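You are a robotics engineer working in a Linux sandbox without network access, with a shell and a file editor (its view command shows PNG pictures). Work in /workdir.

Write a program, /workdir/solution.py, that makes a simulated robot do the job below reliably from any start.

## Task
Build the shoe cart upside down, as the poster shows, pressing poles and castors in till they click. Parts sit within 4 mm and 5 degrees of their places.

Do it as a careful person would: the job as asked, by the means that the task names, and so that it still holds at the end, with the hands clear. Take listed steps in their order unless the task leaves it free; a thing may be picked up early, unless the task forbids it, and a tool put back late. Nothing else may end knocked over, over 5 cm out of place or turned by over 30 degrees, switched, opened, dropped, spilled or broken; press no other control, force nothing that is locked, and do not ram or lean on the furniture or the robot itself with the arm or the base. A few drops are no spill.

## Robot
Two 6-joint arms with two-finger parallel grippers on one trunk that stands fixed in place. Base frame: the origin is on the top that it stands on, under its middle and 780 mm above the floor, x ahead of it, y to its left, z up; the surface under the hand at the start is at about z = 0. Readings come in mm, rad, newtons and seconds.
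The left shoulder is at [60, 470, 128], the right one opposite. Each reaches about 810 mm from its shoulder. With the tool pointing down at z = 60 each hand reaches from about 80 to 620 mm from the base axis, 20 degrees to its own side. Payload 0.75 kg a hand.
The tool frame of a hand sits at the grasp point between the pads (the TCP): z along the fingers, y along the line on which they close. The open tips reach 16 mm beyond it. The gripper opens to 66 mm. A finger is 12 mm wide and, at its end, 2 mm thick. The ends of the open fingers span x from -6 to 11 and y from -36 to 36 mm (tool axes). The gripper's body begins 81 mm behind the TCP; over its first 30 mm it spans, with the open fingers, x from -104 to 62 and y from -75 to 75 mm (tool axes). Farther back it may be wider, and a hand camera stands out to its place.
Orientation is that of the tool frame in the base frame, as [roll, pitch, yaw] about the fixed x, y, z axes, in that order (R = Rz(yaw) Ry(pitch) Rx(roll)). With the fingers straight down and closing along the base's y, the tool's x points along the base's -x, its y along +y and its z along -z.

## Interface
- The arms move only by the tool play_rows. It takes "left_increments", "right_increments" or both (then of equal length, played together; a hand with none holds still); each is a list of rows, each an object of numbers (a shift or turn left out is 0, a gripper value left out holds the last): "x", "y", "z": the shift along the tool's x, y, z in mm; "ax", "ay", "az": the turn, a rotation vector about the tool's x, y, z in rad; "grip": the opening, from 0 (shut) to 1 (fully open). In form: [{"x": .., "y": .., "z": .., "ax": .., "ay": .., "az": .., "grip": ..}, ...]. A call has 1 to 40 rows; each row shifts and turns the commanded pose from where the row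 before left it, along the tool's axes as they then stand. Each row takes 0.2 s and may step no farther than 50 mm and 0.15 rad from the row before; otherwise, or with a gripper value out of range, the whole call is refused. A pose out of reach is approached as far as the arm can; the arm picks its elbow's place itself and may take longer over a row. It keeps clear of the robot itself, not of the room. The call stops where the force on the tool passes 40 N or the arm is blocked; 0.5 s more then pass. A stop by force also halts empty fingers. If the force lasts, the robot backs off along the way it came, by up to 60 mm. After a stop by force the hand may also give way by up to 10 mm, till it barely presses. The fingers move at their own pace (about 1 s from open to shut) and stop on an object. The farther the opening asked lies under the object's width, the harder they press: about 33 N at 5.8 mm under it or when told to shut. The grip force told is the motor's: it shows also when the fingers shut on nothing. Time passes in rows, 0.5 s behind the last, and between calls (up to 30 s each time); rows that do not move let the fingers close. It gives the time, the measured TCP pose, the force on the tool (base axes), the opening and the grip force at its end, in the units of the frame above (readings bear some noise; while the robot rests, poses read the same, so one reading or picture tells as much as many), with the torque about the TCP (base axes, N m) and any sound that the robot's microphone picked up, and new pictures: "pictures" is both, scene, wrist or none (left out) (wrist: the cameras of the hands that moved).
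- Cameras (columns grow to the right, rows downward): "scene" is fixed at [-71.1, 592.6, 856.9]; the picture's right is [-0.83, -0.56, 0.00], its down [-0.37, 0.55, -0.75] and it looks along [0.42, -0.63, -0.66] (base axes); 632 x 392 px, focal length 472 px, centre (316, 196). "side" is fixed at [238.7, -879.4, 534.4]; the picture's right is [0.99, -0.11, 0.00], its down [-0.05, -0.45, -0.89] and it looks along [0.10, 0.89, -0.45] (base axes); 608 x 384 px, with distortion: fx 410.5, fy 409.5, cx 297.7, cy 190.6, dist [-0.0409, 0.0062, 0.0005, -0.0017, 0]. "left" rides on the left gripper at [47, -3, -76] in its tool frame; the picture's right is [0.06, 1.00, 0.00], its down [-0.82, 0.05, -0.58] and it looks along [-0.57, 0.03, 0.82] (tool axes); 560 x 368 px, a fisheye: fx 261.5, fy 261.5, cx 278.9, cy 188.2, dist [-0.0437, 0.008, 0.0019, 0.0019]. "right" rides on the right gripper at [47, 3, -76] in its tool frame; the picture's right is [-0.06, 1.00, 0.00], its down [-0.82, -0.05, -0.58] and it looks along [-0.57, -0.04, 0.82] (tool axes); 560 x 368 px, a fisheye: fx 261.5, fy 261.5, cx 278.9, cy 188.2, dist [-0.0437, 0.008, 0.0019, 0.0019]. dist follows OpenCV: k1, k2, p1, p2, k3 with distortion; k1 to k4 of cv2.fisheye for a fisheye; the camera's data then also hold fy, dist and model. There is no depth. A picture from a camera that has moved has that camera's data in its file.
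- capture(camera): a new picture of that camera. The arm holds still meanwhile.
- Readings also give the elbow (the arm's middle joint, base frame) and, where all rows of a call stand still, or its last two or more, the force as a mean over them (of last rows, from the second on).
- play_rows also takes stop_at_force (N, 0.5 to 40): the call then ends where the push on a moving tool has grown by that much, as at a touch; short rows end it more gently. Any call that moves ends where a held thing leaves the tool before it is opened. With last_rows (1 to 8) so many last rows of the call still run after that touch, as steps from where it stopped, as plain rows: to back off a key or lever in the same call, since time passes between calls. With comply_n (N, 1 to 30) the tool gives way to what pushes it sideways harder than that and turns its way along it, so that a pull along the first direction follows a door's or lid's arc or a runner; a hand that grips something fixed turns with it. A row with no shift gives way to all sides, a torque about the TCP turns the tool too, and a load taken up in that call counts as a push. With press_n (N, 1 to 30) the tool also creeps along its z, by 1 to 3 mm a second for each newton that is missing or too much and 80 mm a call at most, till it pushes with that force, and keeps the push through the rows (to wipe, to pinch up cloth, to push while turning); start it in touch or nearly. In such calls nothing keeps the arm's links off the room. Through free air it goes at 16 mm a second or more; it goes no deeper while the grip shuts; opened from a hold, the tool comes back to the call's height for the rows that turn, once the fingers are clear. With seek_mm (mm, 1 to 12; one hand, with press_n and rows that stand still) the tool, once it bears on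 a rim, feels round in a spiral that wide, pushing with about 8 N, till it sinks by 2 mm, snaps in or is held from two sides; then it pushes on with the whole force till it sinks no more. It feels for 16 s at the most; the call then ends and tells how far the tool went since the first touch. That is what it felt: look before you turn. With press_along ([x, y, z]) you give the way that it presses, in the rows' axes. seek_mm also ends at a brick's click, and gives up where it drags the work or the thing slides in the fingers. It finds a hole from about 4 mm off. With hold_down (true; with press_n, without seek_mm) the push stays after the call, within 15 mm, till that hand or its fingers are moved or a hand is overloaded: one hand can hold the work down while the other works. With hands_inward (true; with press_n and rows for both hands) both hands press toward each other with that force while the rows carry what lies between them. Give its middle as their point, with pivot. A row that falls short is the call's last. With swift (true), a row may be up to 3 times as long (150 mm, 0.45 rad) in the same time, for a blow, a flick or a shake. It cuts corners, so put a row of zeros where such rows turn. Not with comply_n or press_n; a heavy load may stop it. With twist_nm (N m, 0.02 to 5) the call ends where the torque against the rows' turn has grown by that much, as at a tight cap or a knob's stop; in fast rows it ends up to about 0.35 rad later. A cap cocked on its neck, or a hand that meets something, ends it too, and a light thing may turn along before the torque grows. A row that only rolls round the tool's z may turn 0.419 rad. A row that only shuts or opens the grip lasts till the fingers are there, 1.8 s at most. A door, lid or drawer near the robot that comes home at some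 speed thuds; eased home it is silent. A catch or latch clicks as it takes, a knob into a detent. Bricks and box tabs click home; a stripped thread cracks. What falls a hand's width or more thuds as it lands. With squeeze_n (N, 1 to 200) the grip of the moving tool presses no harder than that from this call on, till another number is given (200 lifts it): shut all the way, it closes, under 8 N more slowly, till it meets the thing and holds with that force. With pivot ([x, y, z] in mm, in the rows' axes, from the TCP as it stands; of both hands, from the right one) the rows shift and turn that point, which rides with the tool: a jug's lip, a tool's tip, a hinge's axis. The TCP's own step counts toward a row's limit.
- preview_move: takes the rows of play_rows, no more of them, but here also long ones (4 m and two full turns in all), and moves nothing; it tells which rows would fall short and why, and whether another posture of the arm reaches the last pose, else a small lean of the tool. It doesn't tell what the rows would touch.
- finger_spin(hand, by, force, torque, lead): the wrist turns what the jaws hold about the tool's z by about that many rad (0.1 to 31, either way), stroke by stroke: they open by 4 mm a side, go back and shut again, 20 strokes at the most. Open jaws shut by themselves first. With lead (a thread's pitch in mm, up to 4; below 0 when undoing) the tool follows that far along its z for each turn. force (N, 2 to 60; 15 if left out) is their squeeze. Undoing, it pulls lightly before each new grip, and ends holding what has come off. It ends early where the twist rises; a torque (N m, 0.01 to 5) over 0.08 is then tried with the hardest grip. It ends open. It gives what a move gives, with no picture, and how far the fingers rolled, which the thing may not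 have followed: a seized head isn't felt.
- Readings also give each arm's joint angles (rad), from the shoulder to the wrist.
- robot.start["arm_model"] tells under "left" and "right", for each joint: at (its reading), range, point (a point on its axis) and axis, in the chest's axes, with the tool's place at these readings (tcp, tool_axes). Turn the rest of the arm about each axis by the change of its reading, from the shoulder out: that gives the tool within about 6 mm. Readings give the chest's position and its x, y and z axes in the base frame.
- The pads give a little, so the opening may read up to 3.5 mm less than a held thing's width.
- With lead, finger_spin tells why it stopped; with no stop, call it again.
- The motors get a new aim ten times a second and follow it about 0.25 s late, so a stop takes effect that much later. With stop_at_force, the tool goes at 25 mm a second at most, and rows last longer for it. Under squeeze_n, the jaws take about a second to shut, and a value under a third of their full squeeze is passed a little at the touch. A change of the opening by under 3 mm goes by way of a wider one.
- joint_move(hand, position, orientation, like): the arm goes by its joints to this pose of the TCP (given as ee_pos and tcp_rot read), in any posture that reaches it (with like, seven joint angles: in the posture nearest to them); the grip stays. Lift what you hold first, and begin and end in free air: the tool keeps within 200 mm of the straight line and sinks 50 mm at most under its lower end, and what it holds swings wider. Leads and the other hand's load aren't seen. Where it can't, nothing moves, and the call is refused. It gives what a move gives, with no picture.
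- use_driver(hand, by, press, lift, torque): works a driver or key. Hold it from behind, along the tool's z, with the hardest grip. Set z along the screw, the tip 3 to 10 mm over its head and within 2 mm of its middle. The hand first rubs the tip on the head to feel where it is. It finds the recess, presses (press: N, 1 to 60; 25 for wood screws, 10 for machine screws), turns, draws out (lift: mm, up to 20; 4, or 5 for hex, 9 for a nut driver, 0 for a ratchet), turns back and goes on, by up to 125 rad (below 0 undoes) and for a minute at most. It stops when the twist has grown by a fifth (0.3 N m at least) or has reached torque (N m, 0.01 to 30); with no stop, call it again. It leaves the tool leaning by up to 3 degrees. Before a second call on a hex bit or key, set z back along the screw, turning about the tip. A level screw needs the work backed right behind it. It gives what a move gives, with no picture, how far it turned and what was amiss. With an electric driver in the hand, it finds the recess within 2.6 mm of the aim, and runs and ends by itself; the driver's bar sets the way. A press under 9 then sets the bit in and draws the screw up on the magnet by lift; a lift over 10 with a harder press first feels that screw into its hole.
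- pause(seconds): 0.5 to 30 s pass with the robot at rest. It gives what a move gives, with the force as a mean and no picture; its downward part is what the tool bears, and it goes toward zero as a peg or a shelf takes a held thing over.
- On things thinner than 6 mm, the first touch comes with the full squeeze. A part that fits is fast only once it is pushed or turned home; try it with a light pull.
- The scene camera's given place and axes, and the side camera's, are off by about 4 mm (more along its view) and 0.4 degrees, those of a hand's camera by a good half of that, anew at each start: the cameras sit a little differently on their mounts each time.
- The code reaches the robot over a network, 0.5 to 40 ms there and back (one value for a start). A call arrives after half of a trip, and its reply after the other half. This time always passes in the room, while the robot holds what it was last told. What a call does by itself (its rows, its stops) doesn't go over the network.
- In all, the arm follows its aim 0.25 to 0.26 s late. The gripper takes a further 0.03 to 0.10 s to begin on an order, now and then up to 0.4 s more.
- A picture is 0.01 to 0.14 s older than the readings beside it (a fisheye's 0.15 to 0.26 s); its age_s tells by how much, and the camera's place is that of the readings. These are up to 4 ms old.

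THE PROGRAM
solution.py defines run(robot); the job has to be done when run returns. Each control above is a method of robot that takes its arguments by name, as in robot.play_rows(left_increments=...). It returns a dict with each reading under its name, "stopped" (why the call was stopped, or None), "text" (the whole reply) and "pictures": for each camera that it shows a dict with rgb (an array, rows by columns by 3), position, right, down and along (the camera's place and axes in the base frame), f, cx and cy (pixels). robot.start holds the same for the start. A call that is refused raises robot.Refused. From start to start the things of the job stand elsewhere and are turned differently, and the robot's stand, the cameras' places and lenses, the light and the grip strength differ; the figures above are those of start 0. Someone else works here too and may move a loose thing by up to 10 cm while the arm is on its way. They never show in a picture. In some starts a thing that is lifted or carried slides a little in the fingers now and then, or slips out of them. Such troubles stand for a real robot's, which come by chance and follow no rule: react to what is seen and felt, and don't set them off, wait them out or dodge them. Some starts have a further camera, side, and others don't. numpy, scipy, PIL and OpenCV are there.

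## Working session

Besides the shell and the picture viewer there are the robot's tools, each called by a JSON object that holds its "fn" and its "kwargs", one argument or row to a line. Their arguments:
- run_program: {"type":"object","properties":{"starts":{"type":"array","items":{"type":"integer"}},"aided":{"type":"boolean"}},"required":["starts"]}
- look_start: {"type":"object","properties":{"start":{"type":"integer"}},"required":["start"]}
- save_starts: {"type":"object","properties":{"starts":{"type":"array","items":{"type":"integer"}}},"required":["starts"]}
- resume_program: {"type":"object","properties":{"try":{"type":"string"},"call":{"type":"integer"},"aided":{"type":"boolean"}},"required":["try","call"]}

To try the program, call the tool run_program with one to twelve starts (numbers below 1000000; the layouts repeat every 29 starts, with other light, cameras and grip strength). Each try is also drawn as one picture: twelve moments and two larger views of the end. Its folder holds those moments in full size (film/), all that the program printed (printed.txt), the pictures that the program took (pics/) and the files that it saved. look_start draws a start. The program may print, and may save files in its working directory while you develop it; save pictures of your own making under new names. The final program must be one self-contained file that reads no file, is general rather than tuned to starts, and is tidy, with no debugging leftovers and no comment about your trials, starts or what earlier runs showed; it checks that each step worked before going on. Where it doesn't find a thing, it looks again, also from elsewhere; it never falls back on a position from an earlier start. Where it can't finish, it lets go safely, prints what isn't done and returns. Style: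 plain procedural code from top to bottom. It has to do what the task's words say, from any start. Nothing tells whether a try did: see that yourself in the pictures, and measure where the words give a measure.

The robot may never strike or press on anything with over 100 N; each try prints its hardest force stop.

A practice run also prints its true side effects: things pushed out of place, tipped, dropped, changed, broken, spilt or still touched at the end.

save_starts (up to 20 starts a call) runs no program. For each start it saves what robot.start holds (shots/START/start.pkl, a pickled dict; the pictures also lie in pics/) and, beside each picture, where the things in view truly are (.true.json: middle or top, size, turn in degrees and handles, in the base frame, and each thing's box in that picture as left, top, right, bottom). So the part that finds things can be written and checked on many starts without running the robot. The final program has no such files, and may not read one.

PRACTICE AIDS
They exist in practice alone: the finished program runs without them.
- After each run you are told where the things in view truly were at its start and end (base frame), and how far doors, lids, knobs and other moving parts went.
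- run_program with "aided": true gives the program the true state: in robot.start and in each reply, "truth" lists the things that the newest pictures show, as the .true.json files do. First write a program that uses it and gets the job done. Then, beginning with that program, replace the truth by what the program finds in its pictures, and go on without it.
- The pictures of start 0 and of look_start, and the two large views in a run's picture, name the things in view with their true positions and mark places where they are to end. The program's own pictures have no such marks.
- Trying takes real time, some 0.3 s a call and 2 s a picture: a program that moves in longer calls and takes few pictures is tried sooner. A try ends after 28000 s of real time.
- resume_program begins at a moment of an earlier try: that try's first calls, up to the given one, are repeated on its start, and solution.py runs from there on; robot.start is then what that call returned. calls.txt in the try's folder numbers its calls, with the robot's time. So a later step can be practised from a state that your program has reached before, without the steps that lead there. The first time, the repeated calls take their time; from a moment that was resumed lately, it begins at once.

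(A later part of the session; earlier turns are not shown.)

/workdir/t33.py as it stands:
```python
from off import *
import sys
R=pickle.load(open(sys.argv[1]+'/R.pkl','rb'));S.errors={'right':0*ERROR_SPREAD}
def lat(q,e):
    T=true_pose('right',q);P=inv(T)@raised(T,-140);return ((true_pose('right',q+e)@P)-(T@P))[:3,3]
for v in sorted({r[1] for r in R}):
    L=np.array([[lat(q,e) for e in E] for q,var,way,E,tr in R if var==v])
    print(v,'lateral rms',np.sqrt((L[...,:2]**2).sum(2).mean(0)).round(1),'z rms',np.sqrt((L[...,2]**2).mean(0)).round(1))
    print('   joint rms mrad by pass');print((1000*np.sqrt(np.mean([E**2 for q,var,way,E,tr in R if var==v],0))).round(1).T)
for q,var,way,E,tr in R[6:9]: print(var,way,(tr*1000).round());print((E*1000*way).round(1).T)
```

{"fn": "run_program", "kwargs": {
  "starts": [6],
  "aided": true
}}

```text
start 6: the program ran to its end; ended at 338 s after 199 calls; force stops 0; side effects: none; picture: runs/026_start6/film.png
truly, at the start (base frame, mm): white cart shelf middle [385.0, 5.0, 17.0], turned 0.0 degrees; blue cart shelf middle [385.0, 270.0, 17.0], turned 0.0 degrees; castor sleeve middle [504.0, -212.0, 25.0], turned 80.0 degrees; castor sleeve middle [434.0, -223.0, 25.0], turned 89.0 degrees; castor sleeve middle [181.0, -150.0, 11.0], turned 92.0 degrees; castor sleeve middle [620.0, -152.0, 17.0], turned -41.0 degrees; cart pole middle [385.0, -273.0, 28.0], turned -90.0 degrees; castor middle [269.0, -173.0, 35.0], turned -90.0 degrees; cart pole middle [385.0, -313.0, 28.0], turned -90.0 degrees; castor middle [354.0, -173.0, 35.0], turned -90.0 degrees; cart pole middle [385.0, -353.0, 28.0], turned -90.0 degrees; castor middle [439.0, -173.0, 35.0], turned -90.0 degrees; cart pole middle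 [385.0, -393.0, 28.0], turned -90.0 degrees; castor middle [673.0, -128.0, 11.0], turned -74.0 degrees; sponge middle [290.0, 500.0, 16.0]; spray bottle trigger middle [616.0, 462.0, 225.0], turned to -0.0 degrees (shut 0.0, open 20.0)
truly, at the end (base frame, mm): white cart shelf middle [385.0, 5.0, 17.0], turned 0.0 degrees; blue cart shelf middle [385.0, 270.0, 17.0], turned 0.0 degrees; castor sleeve middle [504.0, -212.0, 25.0], turned 80.0 degrees; castor sleeve middle [434.0, -223.0, 25.0], turned 89.0 degrees; castor sleeve middle [181.0, -150.0, 11.0], turned 92.0 degrees; castor sleeve middle [620.0, -152.0, 17.0], turned -41.0 degrees; cart pole middle [385.0, -273.0, 28.0], turned -90.0 degrees; castor middle [269.0, -173.0, 35.0], turned -90.0 degrees; cart pole middle [385.0, -313.0, 28.0], turned -90.0 degrees; castor middle [354.0, -173.0, 35.0], turned -90.0 degrees; cart pole middle [385.0, -353.0, 28.0], turned -90.0 degrees; castor middle [439.0, -173.0, 35.0], turned -90.0 degrees; cart pole middle [385.0, -393.0, 28.0], turned -90.0 degrees; castor middle [673.0, -128.0, 11.0], turned -74.0 degrees; second cart wheel pair middle [356.0, -173.0, 59.0], turned to -0.0 degrees (shut 0.0, open 360.0); first cart wheel pair middle [271.0, -173.0, 59.0], turned to -0.0 degrees (shut 0.0, open 360.0)
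truly, parts that move: spray bottle trigger turns from 0 (shut) to 20 (open) degrees: -0 at the start, -0 to -0 on the way, -0 at the end; second cart wheel pair turns from 0 (shut) to 360 (open) degrees: -0 at the start, -0 to -0 on the way, -0 at the end; first cart wheel pair turns from 0 (shut) to 360 (open) degrees: -0 at the start, -0 to -0 on the way, -0 at the end; fourth cart wheel pair turns from 0 (shut) to 360 (open) degrees: -11.7 at the start, -11.7 to -11.7 on the way, -11.7 at the end
```

```bash
cd /workdir; tail -1 runs/026_start6/out.txt; python t33.py runs/026_start6
```

```text
[199 363s] end
A lateral rms [3.6 1.9 1.6 1.8 1.7 1.6 1.7 2. ] z rms [2.9 0.9 2.1 2.  2.  3.3 3.7 2.4]
   joint rms mrad by pass
[[ 6.6  2.8  2.3  2.   2.   2.2  2.2  2.8]
 [ 6.8  3.1  2.5  4.4  4.5  5.1  5.4  5. ]
 [ 7.2  5.1  5.4  9.5  9.4 10.7 10.  11.3]
 [ 7.1  5.4 10.6 10.4 10.3 14.3 13.2 13.7]
 [ 7.2  2.9  3.1  1.9  1.9  5.1  5.5  6.5]
 [13.7  4.9  8.9  8.5  8.5 17.9 17.  16.1]]
B lateral rms [3.2 1.3 1.3 1.9 1.9 2.  2.4 2.5] z rms [1.7 2.  0.9 1.  0.8 2.9 2.2 3. ]
   joint rms mrad by pass
[[ 5.3  2.3  1.5  2.   2.   2.3  2.3  2.4]
 [ 3.5  3.3  2.2  2.8  3.3  3.   3.3  3.8]
 [ 6.8  4.3  3.9  7.3  7.3 11.3  8.8  9.7]
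 [11.   7.6 10.2  8.8  8.9 10.6  9.9 11.5]
 [ 4.1  2.5  2.4  2.   2.4  3.9  4.3  5.2]
 [14.8  9.   9.6  5.7  5.7 12.6  9.6  9.7]]
C lateral rms [2.7 2.2 2.1 1.6 1.5 1.6 1.6 1.8] z rms [2.4 1.4 2.1 0.6 0.7 2.9 3.9 4.8]
   joint rms mrad by pass
[[ 3.8  3.3  1.9  1.6  1.6  1.8  1.6  1.6]
 [ 6.6  5.8  3.   3.   3.3  3.2  1.9  2.5]
 [ 8.4 10.8  6.2  5.7  5.7  8.7 11.1 11.7]
 [ 8.3  7.7  5.6  6.7  8.  14.4 14.3 14.3]
 [ 3.6  4.2  2.7  2.2  2.6  3.3  3.3  4.1]
 [ 8.3  8.6  4.7  5.3  5.7 16.  18.1 19.2]]
A [-1  1  1  1 -1 -1] [ 1. -1. -8. -7.  6.  9.]
[[  0.5   0.5   0.5   0.5   0.5   0.5   0.5   0.5]
 [  3.2  -0.8  -1.8  -1.8  -1.8  -3.9  -4.4  -4. ]
 [  2.6   4.6   2.1   2.1   2.1  -1.   -3.4  -6.5]
 [  6.9   6.9  -6.1  -6.1  -4.8  -6.   -8.3  -8.6]
 [  2.8   2.8   0.8   0.8   0.8  -2.7  -6.2  -5.9]
 [  0.6   4.6   4.6   4.6   4.6  -8.  -10.5 -10.9]]
B [-1  1  1  1 -1 -1] [  1.   2. -13.  -2.   2.  23.]
[[ -0.2  -0.2  -0.2  -0.2  -0.2  -0.2  -0.2  -0.2]
 [ -3.8  -3.8   4.2   4.2   6.2   3.8   1.3  -1.4]
 [  1.3   3.7   0.3 -10.7 -10.7 -12.8  -1.   -6. ]
 [ -7.8   1.2   1.2   1.2   1.2  -4.   -0.3  -0.5]
 [ -2.6  -0.9  -0.9  -1.6  -1.6  -3.2  -0.5  -2.7]
 [ 10.7   3.7   1.7 -10.3 -10.3 -22.3 -17.8 -18.2]]
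C [-1  1  1  1 -1 -1] [ 9.  1. -8. -7. -1.  8.]
[[  4.7   4.7  -0.3  -2.3  -2.3  -2.3  -2.3  -2.3]
 [  0.7   2.7  -1.4  -3.4  -3.4  -5.6   1.   -1.6]
 [  2.8 -11.2   3.3   5.3   5.3   2.6  -5.8  -1.9]
 [  8.7  -1.3  -1.3  -1.3  -1.3  -2.4  -3.8  -2.2]
 [ -1.1  -1.1  -1.1   0.9   0.9   0.6  -0.7  -1.8]
 [ -1.   -8.   -8.   -6.5  -6.5  -7.1  -8.7  -7.2]]
```

```bash
cd /workdir; ls; ls src; wc -l src/*; cat build.py; cat hooks.py
```

```text
__pycache__
base.py
build.py
cal0.pkl
cal6.pkl
castors.pkl
close.pkl
core.py
data.py
dev.py
exp.py
hooks.py
job.py
mont.py
mot.py
o5.txt
o6.txt
obs.pkl
off.py
pics
runs
see.py
shots
solution.py
src
start0
survey.pkl
t1.py
t10.py
t11.py
t12.py
t13.py
t14.py
t15.py
t15b.py
t16.py
t17.py
t18.py
t19.py
t2.py
t20.py
t21.py
t22.py
t23.py
t24.py
t25.py
t26.py
t27.py
t28.py
t29.py
t3.py
t30.py
t31.py
t32.py
t33.py
t4.py
t5.py
t6.py
t7.py
t8.py
t9.py
tab.py
v
vis.py
10_geometry.py
20_shapes.py
30_arm.py
40_paths.py
50_motion.py
60_vision.py
70_find.py
75_calibrate.py
78_survey.py
80_grips.py
82_pick.py
84_fit.py
95_job.py
  108 src/10_geometry.py
  151 src/20_shapes.py
  106 src/30_arm.py
  147 src/40_paths.py
  111 src/50_motion.py
  306 src/60_vision.py
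  192 src/70_find.py
  107 src/75_calibrate.py
  104 src/78_survey.py
  137 src/80_grips.py
  147 src/82_pick.py
  131 src/84_fit.py
   19 src/95_job.py
 1766 total
import glob
src=''.join(open(f).read() for f in sorted(glob.glob('/workdir/src/[0-9]*.py'))).rstrip()+'\n'
open('/workdir/job.py','w').write(src)
"""dev only: wraps job.py's functions with logging, keeps views, checkpoints"""
import os;os.environ['OMP_NUM_THREADS']='1'
import sys,faulthandler,pickle,time,traceback,functools
sys.path.insert(0,'/workdir')
import build,job
from job import *
np.set_printoptions(suppress=True,linewidth=200,precision=2)
H=Record(calls=0,t0=time.time(),views=0,truth={},depth=0)
def log(*a): print('[%d %ds]'%(H.calls,time.time()-H.t0)+' '*H.depth,*[np.round(x,1) if isinstance(x,np.ndarray) else round(x,2) if isinstance(x,float) else x for x in a])
def wrap(name,after=None,before=None):
    f=getattr(job,name)
    @functools.wraps(f)
    def g(*a,**k):
        if before: before(*a,**k)
        r=f(*a,**k)
        if after: after(r,*a,**k)
        return r
    setattr(job,name,g)
def on_call(r,control,**k):
    H.calls+=1
    for t in r.get('truth') or []: H.truth[(t['name'],tuple(t['centre']))]=t
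    H.last_truth=r.get('truth') or getattr(H,'last_truth',None)
    if 'heard' in r['text']: log('HEARD',[l for l in r['text'].split('\n') if 'heard' in l])
    if r.get('stopped'): log('STOPPED',r['stopped'])
SHAPE_NAMES={}
def slim(v):
    return dict(camera=v.camera,lens=v.lens,pose=v.pose,q=dict(S.q),gaps={h:opening(h) for h in OTHER},errors=dict(S.errors),mount=dict(S.mount),white=dict(S.white_tint),
                parts=[(p.kind,p.on,place_of(p)) for p in S.parts],truth=getattr(H,'last_truth',None),call=H.calls)
def on_view(v,*a,**k):
    v.n=H.views=H.views+1;os.makedirs('views',exist_ok=True);pickle.dump(slim(v),open('views/%03d.pkl'%v.n,'wb'))
def checkpoint(name=None):
    d={k:v for k,v in vars(S).items() if k not in('robot',)};d['reply']={k:v for k,v in S.reply.items() if k not in('pictures',)}
    name='state_%d.pkl'%H.calls;pickle.dump((d,H.calls,H.views),open(name,'wb'));log('CHECKPOINT',name)
def restore(robot,path):
    d,H.calls,H.views=pickle.load(open('/workdir/runs/'+path,'rb'));vars(S).update(d);S.robot=robot;S.reply={**S.reply,**robot.start}
def start(limit=900):
    faulthandler.dump_traceback_later(limit,exit=True,file=open('watchdog.txt','w'));sys.stdout=open('out.txt','w',buffering=1)
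    wrap('call',on_call);wrap('make_view',on_view)
def truths(name): return [t for t in H.truth.values() if t['name']==name]
def guarded(f):
    try: f()
    except Exception: traceback.print_exc(file=sys.stdout);print('FAILED',file=sys.stderr)
    log('end')
def nm(p): return p.kind+'@'+str(middle_of(p).round())
def err(A,B): return untwist(inv(A)@B)*[1,1,1,57.3,57.3,57.3]
def trace(name,desc=None,res=None):
    f=getattr(job,name)
    @functools.wraps(f)
    def g(*a,**k):
        if desc: log('>',name,*desc(*a,**k))
        H.depth+=1
        try: r=f(*a,**k)
        except Trouble as e: H.depth-=1;log('!',name,e);raise
        H.depth-=1
        if res: log('<',name,*res(r,*a,**k))
        return r
    setattr(job,name,g)
def gd(g): return 'w%d %s z%s'%(g.width,(g.pose@shift(x=3))[:3,3].round(),g.pose[:3,2].round(1))
def traces():
    last={}
    wrap('search',lambda r,*a,**k:last.update(search=r));wrap('fit',lambda r,*a,**k:last.update(prev=last.get('fit'),fit=r))
    trace('pick',lambda p,h,g:(nm(p),h,gd(g)),lambda r,p,h,g:('gap',opening(h)))
    trace('hand_over',lambda p,c:(p.kind,p.on,float(c.min())))
    trace('insert',lambda p,c:(p.kind,p.on,c),lambda r,*a:())
    trace('look_in_hand',None,lambda r,p:('v%d'%H.views,float(last['search'].scores[0]),err(p.grip.pose,inv(p.pose))))
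    trace('sight',None,lambda r,p,c,w:('v%d'%H.views,'off',(inv(r[0])@place_of(p))[:3,3]-[0,0,ENTRY[p.kind]],'tilt',(inv(r[0])@place_of(p))[:2,2]*57.3,'local',err(seat_of(p.kind,c),r[0])[:3],'sc',last['prev'].scores.round(2).tolist(),last['fit'].scores.round(2).tolist(),'sd',np.sqrt(np.diag(last['fit'].covariance[12:15,12:15]+last['fit'].covariance[18:21,18:21]-2*last['fit'].covariance[12:15,18:21]).clip(0))))
    trace('press',None,lambda r,p,s,*a:('height',float(r),(inv(s)@place_of(p))[:2,3],'F',np.array(S.reply[p.on+'_wrist_force'])))
    trace('grasp',lambda h,p,g:(h,'gap',opening(h)),lambda r,h,p,g:(opening(h),))
    trace('inspect',lambda p:(p.kind,(p.pose@DRUMS[p.kind][1])[:3,3]),lambda r,p:('v%d'%H.views,None) if not r else ('v%d'%H.views,r.places[0][:3,3],float(r.merit),float(r.lead)))
    trace('survey',lambda *a:a,lambda r,*a:('v%d'%H.views,[nm(p) for p in S.parts]))
    trace('look_at',None,lambda r,h,p,*a,**k:(h,p,None if r is None else ('v%d'%r.n,(r.pose[:3,3]-p).round())) if H.depth<3 and getattr(H,'looks',0) else ()) if 0 else None
    f=job.approach
    def approach(hand,grip,locate):
        def loc():
            P=locate();log('locate v%d'%H.views,float(last['search'].scores[0]),float(last['fit'].scores[0]),err(tool(hand),P@grip.pose));last['goal']=P@grip.pose;return P
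        f(hand,grip,loc);log('arrived',err(last['goal'],tool(hand)))
    job.approach=approach
```

```bash
cd /workdir; cat src/0*.py src/10_*.py src/20_*.py src/30_*.py 2>/dev/null
```

```text
"""Builds the shoe cart upside down: four poles into the white shelf, the blue shelf onto the
poles, then a sleeve and a castor at each corner.

Everything is located by fitting shape models to the edges in the pictures. The same fits
calibrate the arms, and guide each part onto its seat while the free hand's camera watches.
Lengths are in mm, angles in rad, and poses are 4x4 matrices (or stacks of them).
"""
from functools import lru_cache
from itertools import permutations, product
from types import SimpleNamespace as Record

import cv2
import numpy as np
from numpy.linalg import inv, norm
from scipy.optimize import least_squares
from scipy.spatial import ConvexHull
from scipy.spatial.transform import Rotation

DEG = np.pi / 180
S = Record()  # all that is known of the robot and the parts; filled in by begin()


class Trouble(Exception):
    """A step did not work out."""


# ---------------------------------------------------------------- geometry

def unit(v):
    return v / np.maximum(norm(v, axis=-1, keepdims=True), 1e-12)


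def grid(*axes):
    """All combinations of the given values, one to a row."""
    return np.stack(np.meshgrid(*axes, indexing="ij"), -1).reshape(-1, len(axes)).astype(float)


def steps(first, last, step):
    return np.arange(first, last + step / 2, step)


def frame(rotation, position):
    T = np.zeros(np.broadcast_shapes(np.shape(rotation)[:-2], np.shape(position)[:-1]) + (4, 4))
    T[..., :3, :3], T[..., :3, 3], T[..., 3, 3] = rotation, position, 1
    return T


def at(position):
    return frame(np.eye(3), position)


def shift(x=0, y=0, z=0):
    return at(np.stack(np.broadcast_arrays(x, y, z), -1))


def turn(axis, angle):
    i, j = (axis + 1) % 3, (axis + 2) % 3
    T = np.zeros(np.shape(angle) + (4, 4))
    T[..., axis, axis] = T[..., 3, 3] = 1
    T[..., i, i] = T[..., j, j] = np.cos(angle)
    T[..., j, i], T[..., i, j] = np.sin(angle), -np.sin(angle)
    return T


def rx(angle):
    return turn(0, angle)


def ry(angle):
    return turn(1, angle)


def rz(angle):
    return turn(2, angle)


def twist(x):
    """The pose for a shift and a rotation vector."""
    x = np.array(x, float)
    return frame(Rotation.from_rotvec(x[..., 3:]).as_matrix(), x[..., :3])


def untwist(T):
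    return np.concatenate([T[..., :3, 3], Rotation.from_matrix(T[..., :3, :3]).as_rotvec()], -1)


def apply(T, points):
    return np.asarray(points, float) @ np.swapaxes(T[..., :3, :3], -1, -2) + T[..., None, :3, 3]


def heading(T):
    return np.arctan2(T[1, 0], T[0, 0])


def raised(T, height):
    return shift(z=height) @ T


def backed(T, length):
    return T @ shift(z=-length)


def between(A, B, share):
    """Poses on the straight way from A to B."""
    x = untwist(inv(A) @ B)
    return A @ twist(np.multiply.outer(share, x))


# ---------------------------------------------------------------- shapes

def block(x, y, z, corner=0):
    """A box over the given ranges, its upright edges rounded: its middle, half sizes, radius."""
    low, high = np.array([x, y, z], float).T
    return at((low + high) / 2), (high - low) / 2 - [corner, corner, 0], corner


def rod(radius, z, x=0, y=0):
    return block((x - radius, x + radius), (y - radius, y + radius), z, radius)


def moved(T, one):
    return (T @ one[0],) + one[1:]


def ring(radius, z, x=0, y=0, angles=steps(0, 345, 15) * DEG):
    return np.c_[x + radius * np.cos(angles), y + radius * np.sin(angles), np.full(len(angles), z)]


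def hull(*points, creased=True):
    """A convex solid: its face planes, and its edges as two ends and two face normals each."""
    points = np.vstack(points)
    convex = ConvexHull(points)
    face, k = np.nonzero(convex.neighbors > np.arange(len(convex.neighbors))[:, None])
    normals = convex.equations[:, :3]
    edges = np.stack([points[convex.simplices[face, (k + 1) % 3]],
                      points[convex.simplices[face, (k + 2) % 3]],
                      normals[face], normals[convex.neighbors[face, k]]], 1)
    bend = (edges[:, 2] * edges[:, 3]).sum(1)
    middle = points.mean(0)
    return Record(points=points, planes=np.unique(convex.equations.round(5), axis=0),
                  edges=edges[bend < .9999], crease=creased & (bend[bend < .9999] < .6),
                  middle=middle, radius=norm(points - middle, axis=1).max())


def block_hull(one, creased=True):
    T, half, corner = one
    rims = [ring(corner, z, x, y) for x, y, z in grid(*zip(-half, half))]
    return hull(apply(T, np.unique(np.vstack(rims), axis=0)), creased=creased)


def block_balls(one):
    """Balls (x, y, z, radius) that fill a block."""
    T, half, corner = one
    half = half + [corner, corner, 0]
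    radius = half.min()
    counts = np.ceil(2 * (half - radius) / max(1.4 * radius, 9)).astype(int) + 1
    centres = grid(*[np.linspace(-a, a, n) for a, n in zip(half - radius, counts)])
    return np.c_[apply(T, centres), np.full(len(centres), radius)]


def loop(points, normal):
    """A closed line drawn on a face."""
    return np.stack([points, np.roll(points, -1, 0), np.broadcast_to(normal, points.shape)], 1)


def shape(blocks, solids=None, lines=(), step=3, colour=None):
    """Blocks and balls serve to keep clear of a thing, the rest to recognise it."""
    solids = [block_hull(b) for b in blocks] if solids is None else solids
    for one, other in permutations(solids, 2):
        outside = (one.edges[:, :2].mean(1) @ other.planes[:, :3].T + other.planes[:, 3]).max(1) > -.1
        one.edges, one.crease = one.edges[outside], one.crease[outside]
    return Record(blocks=blocks, balls=np.vstack([block_balls(b) for b in blocks]), solids=solids,
                  lines=np.vstack([np.zeros((0, 3, 3)), *lines]), step=step, colour=colour)


def shelf_shape(bore, colour):
    slab = block((-180, 180), (-115, 115), (0, 24.2), 13)
    bosses = [rod(13.4, (24.2, SHELF_TOP), x, y) for x, y in SOCKETS]
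    return shape([slab] + bosses, [block_hull(slab, False)] + [block_hull(b) for b in bosses],
                 [loop(ring(bore, 33, x, y)[::-1], (0, 0, 1)) for x, y in SOCKETS], 5, colour)


def pole_shape():
    tube, tip = rod(8, (0, 260)), rod(5.5, (260, 308))
    point = hull(ring(5.5, 260), ring(5.5, 302), ring(3.5, 308))
    return shape([tube, tip], [block_hull(tube), point], step=4, colour=GREY)


def sleeve_shape():
    bores = [loop(ring(6, 0), (0, 0, -1)), loop(ring(6, 34), (0, 0, 1))]
    return shape([rod(11, (0, 34))], lines=bores, step=2.5, colour=BLACK)


def castor_shape():
    wheels, stem = moved(AXLE, rod(20, (-17.1, 17.1))), rod(3.9, (0, 15))
    arc = np.linspace(82, 276, 19) * DEG
    hood = hull(*[apply(AXLE, ring(22.4, z, angles=arc)) for z in (-16.8, 16.8)], creased=False)
    solids = [block_hull(wheels), hood, hull(ring(10.2, 15), ring(7.8, 38.4)), block_hull(stem)]
    return shape([moved(AXLE, rod(21.5, (-17.5, 17.5))), rod(10.2, (15, 36)), stem], solids,
                 step=2.5, colour=CREAM)


def rack_shape():
    """The board with the poles' cradles and the castors' bar, about the middle of the poles."""
    board, bar = block((-175, 167), (-80, 190), (-28, -20)), block((-165, 165), (145, 173), (-20, 0))
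    cradles = [block((x - 6, x + 6), (-74, 74), (-20, -3)) for x in (-112, 67)]
    return shape([board, bar] + cradles, [block_hull(board), block_hull(bar)], step=6, colour=WOOD)


@lru_cache(None)
def finger_shape(gap):
    """Both fingers in the tool frame, at an opening of so many whole mm."""
    pieces = [((-3, 9.5), (0, 4), (9, 17)), ((-6, 12.5), (0, 8), (-2, 9)),
              ((-10, 16), (0, 13), (-18, -2)), ((-15, 21), (0, 21), (-38, -18)),
              ((-19, 26), (4, 30), (-81, -38))]
    blade = np.array([(8.4, 0, 17), (-1.5, 0, 17), (8.4, 1.5, 17), (-1.5, 1.5, 17), (21, 6, -38),
                      (21, 21, -38), (-19, 6.5, -57), (-19, 22, -57), (10, 6, -60)])
    knuckle = np.vstack([ring(12, y, 14, -48)[:, [0, 2, 1]] for y in (7.5, 30)])
    root = grid((-19, 23), (7, 28), (-57, -75))
    blocks = [block(x, sorted(side * (np.array(y) + gap / 2)), z)
              for side in (1, -1) for x, y, z in pieces]
    solids = [hull((points + [0, gap / 2, 0]) * [1, side, 1], creased=False)
              for points in (blade, knuckle, root) for side in (1, -1)]
    return shape(blocks, solids)


# A part's frame has z up as the part is fitted, and its origin at the part's lower end.
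SOCKETS = np.array([(166.2, 101.3), (166.2, -101.3), (-166.2, 101.3), (-166.2, -101.3)])
SHELF_TOP = 34
AXLE = shift(11.7, 0, 46.2) @ rx(90 * DEG)  # the frame of a castor's wheels, z along the axle
# Colours: brightness, redness and greenness against the white shelf (as logarithms), and their spread.
WHITE = (-.1, .02, 0), (.4, .13, .05)
BLUE = (-.2, -.35, .02), (.45, .17, .06)
GREY = (-.5, .01, 0), (.28, .12, .04)
BLACK = (-1.65, .01, -.015), (.6, .18, .06)
CREAM = (-.3, .18, .047), (.45, .11, .03)
WOOD = (-.68, .49, .03), (.6, .2, .06)
DARKEST = -1.9
SHAPES = {"white shelf": shelf_shape(8.3, WHITE), "blue shelf": shelf_shape(6.4, BLUE),
          "pole": pole_shape(), "sleeve": sleeve_shape(), "castor": castor_shape(),
          "rack": rack_shape()}
# The cylinder by which a small part is first recognised, and where it is in the part.
DRUMS = {"sleeve": (shape([rod(11, (-17, 17))], step=2.5, colour=BLACK), shift(z=17)),
         "castor": (shape([rod(21.4, (-17, 17))], step=3.5, colour=CREAM), AXLE)}

PALM = shape([block((-25, 25), (-76, 76), (-117, -81)), block((28, 64), (-12, 12), (-102, -76)),
              block((-42, 20), (-22, 22), (-152, -117)), block((-122, -40), (-22, 22), (-152, -98)),
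              rod(42, (-240, -150))])
FOREARM = shape([rod(34, (0, 270)), rod(45, (-40, 110))])
UPPER_ARM = shape([rod(48, (190, 330))])
ARM_BASE = shape([rod(105, (-128, -105)), rod(70, (-105, 45))])
MAST = shape([rod(55, (0, 105)), moved(shift(10, 0, 85) @ ry(-19 * DEG), rod(25, (0, 700)))])

# The table, the wall, the lamp over the table and the corner in which the tall things stand.
ROOM = [block((-300, 900), (-1200, 1200), (-100, 0)), block((745, 900), (-1200, 1200), (0, 1200)),
        block((560, 750), (-200, 600), (600, 1200)), block((555, 750), (405, 1200), (0, 280))]
SIDE_CLUTTER = [block((150, 750), (-1200, -420), (0, 50)), block((150, 750), (460, 1200), (0, 50))]


# ---------------------------------------------------------------- the arms' kinematics

OTHER = {"left": "right", "right": "left"}
SENSE = {"left": -1, "right": 1}
SHOULDER = {"left": shift(60, 470, 128), "right": shift(60, -470, 128)}
UPPER_LENGTH, FOREARM_LENGTH, HAND_LENGTH, ELBOW_OFFSET = 305.94, 300, 199.7, .1974
# The ranges used keep the elbow bent, and the wrist on one side of its singularity.
LOW = np.array([-1.6, -1.5, .48, -2.95, .3, -2.95])
HIGH = np.array([2.4, 1.15, 2.8, 2.95, 2.12, 2.95])
REST = np.array([-.1, -.55, 1.75, 0, 1.75, 0])
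BACKLASH = np.array([.25, .14, .13, .22, .15, .5]) * DEG
STIFFNESS = np.array([100, 200, 400, 72, 125, 30])  # N m / rad

# An arm's errors: six joint offsets, the sag of shoulder and elbow, the tool's shift and tilt,
# and the base's shift and tilt.
ERROR_SPREAD = np.array([.02, .008, .008, .04, .04, .04, .01, .01,
                         1.5, 1.5, 3, .003, .003, 4, 4, 3, .003, .003])


def links(hand, q):
    """The frames of the upper arm, the forearm and the tool, for joints as they are read."""
    q, sense = np.moveaxis(q, -1, 0), SENSE[hand]
    upper = SHOULDER[hand] @ rz(sense * q[0]) @ ry(q[1] + ELBOW_OFFSET)
    fore = upper @ shift(z=UPPER_LENGTH) @ ry(q[2] - ELBOW_OFFSET)
    wrist = fore @ shift(z=FOREARM_LENGTH) @ rz(sense * q[3]) @ ry(q[4]) @ rz(sense * q[5])
    return upper, fore, wrist @ shift(z=HAND_LENGTH)


def read_pose(hand, q):
    return links(hand, q)[2]


def leverage(q):
    """How strongly the arm's weight turns each joint."""
    q = np.moveaxis(q, -1, 0)
    sin, cos = np.sin(q[1] + q[2]), np.cos(q[1] + q[2])
    elbow = sin + .27 * (sin * np.cos(q[4]) + cos * np.sin(q[4]) * np.cos(q[3]))
    return np.stack([0 * sin, elbow + 1.2 * np.sin(q[1] + ELBOW_OFFSET), elbow,
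                     sin * np.sin(q[3]) * np.sin(q[4]),
                     sin * np.cos(q[3]) * np.cos(q[4]) + cos * np.sin(q[4]), 0 * sin], -1)


def joint_errors(q, errors):
    return errors[:6] + leverage(q) * [0, .5 * errors[6], .4 * errors[7], .004, -.007, 0]


def end_errors(hand, errors):
    """How the arm's base and its tool lie off their places."""
    base = SHOULDER[hand] @ twist(np.r_[errors[13:], 0]) @ inv(SHOULDER[hand])
    return base, twist(np.r_[errors[8:13], 0])


def true_pose(hand, q, errors=None):
    errors = S.errors[hand] if errors is None else errors
    base, tip = end_errors(hand, errors)
    return base @ read_pose(hand, q + joint_errors(q, errors)) @ tip


def tool(hand):
    return true_pose(hand, S.q[hand])


def posture(hand, T):
    """The joint readings at which the tool truly is at T, and whether the arm can take them."""
    base, tip = end_errors(hand, S.errors[hand])
    T, sense = inv(base @ SHOULDER[hand]) @ T @ inv(tip), SENSE[hand]
    x, y, z = np.moveaxis(backed(T, HAND_LENGTH)[..., :3, 3], -1, 0)
    a, b, c = UPPER_LENGTH, FOREARM_LENGTH, np.sqrt(x * x + y * y + z * z)
    yaw, lean = np.arctan2(y, x), np.arctan2(np.hypot(x, y), z)
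    upper = lean - np.arccos(np.clip((a * a + c * c - b * b) / (2 * a * c), -1, 1))
    fore = lean + np.arccos(np.clip((b * b + c * c - a * a) / (2 * b * c), -1, 1))
    W = ry(-fore) @ rz(-yaw) @ T
    q = np.stack([sense * yaw, upper - ELBOW_OFFSET, fore - upper + ELBOW_OFFSET,
                  sense * np.arctan2(W[..., 1, 2], W[..., 0, 2]),
                  np.arccos(np.clip(W[..., 2, 2], -1, 1)),
                  sense * np.arctan2(W[..., 2, 1], -W[..., 2, 0])], -1)
    q = q - joint_errors(q, S.errors[hand])
    return q, ((q > LOW) & (q < HIGH)).all(-1)


def strain(q):
    """A cost that grows as a posture nears the ends of the joints' ranges."""
    room = np.minimum(q - LOW, HIGH - q) / [.2, .2, .6, .3, .3, .3]
    return (np.clip(1 - room, 0, 1) ** 2).sum(-1)


def jacobian(hand, q):
    """The tool's motion (m) for each joint's turn."""
    poses = read_pose(hand, q + np.vstack([np.zeros(6), 1e-4 * np.eye(6)]))
    return (poses[1:, :3, 3] - poses[0, :3, 3]) * 10


def bend_under(hand, q, force):
    """How far the joints give to a force on the tool."""
    return jacobian(hand, q) @ force / STIFFNESS


def lead(hand, q, way):
    """How far the command has to lie beyond the joints for weight and for friction."""
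    lever = leverage(q)
    weight = lever * [0, -14.5, 0, 6, -4.8, 0] + [0, 0, -6.5, 0, 0, 0]
    friction = [3.2, 8, 5.7, 3.2, 4, 4.5] + np.abs(lever) * [0, 7, 2.5, 3, 0, 0]
    load = WEIGHT[S.held[hand].kind] if S.held[hand] else 0
    return (weight + way * friction) / 1000 + way * BACKLASH + bend_under(hand, q, [0, 0, load])
```

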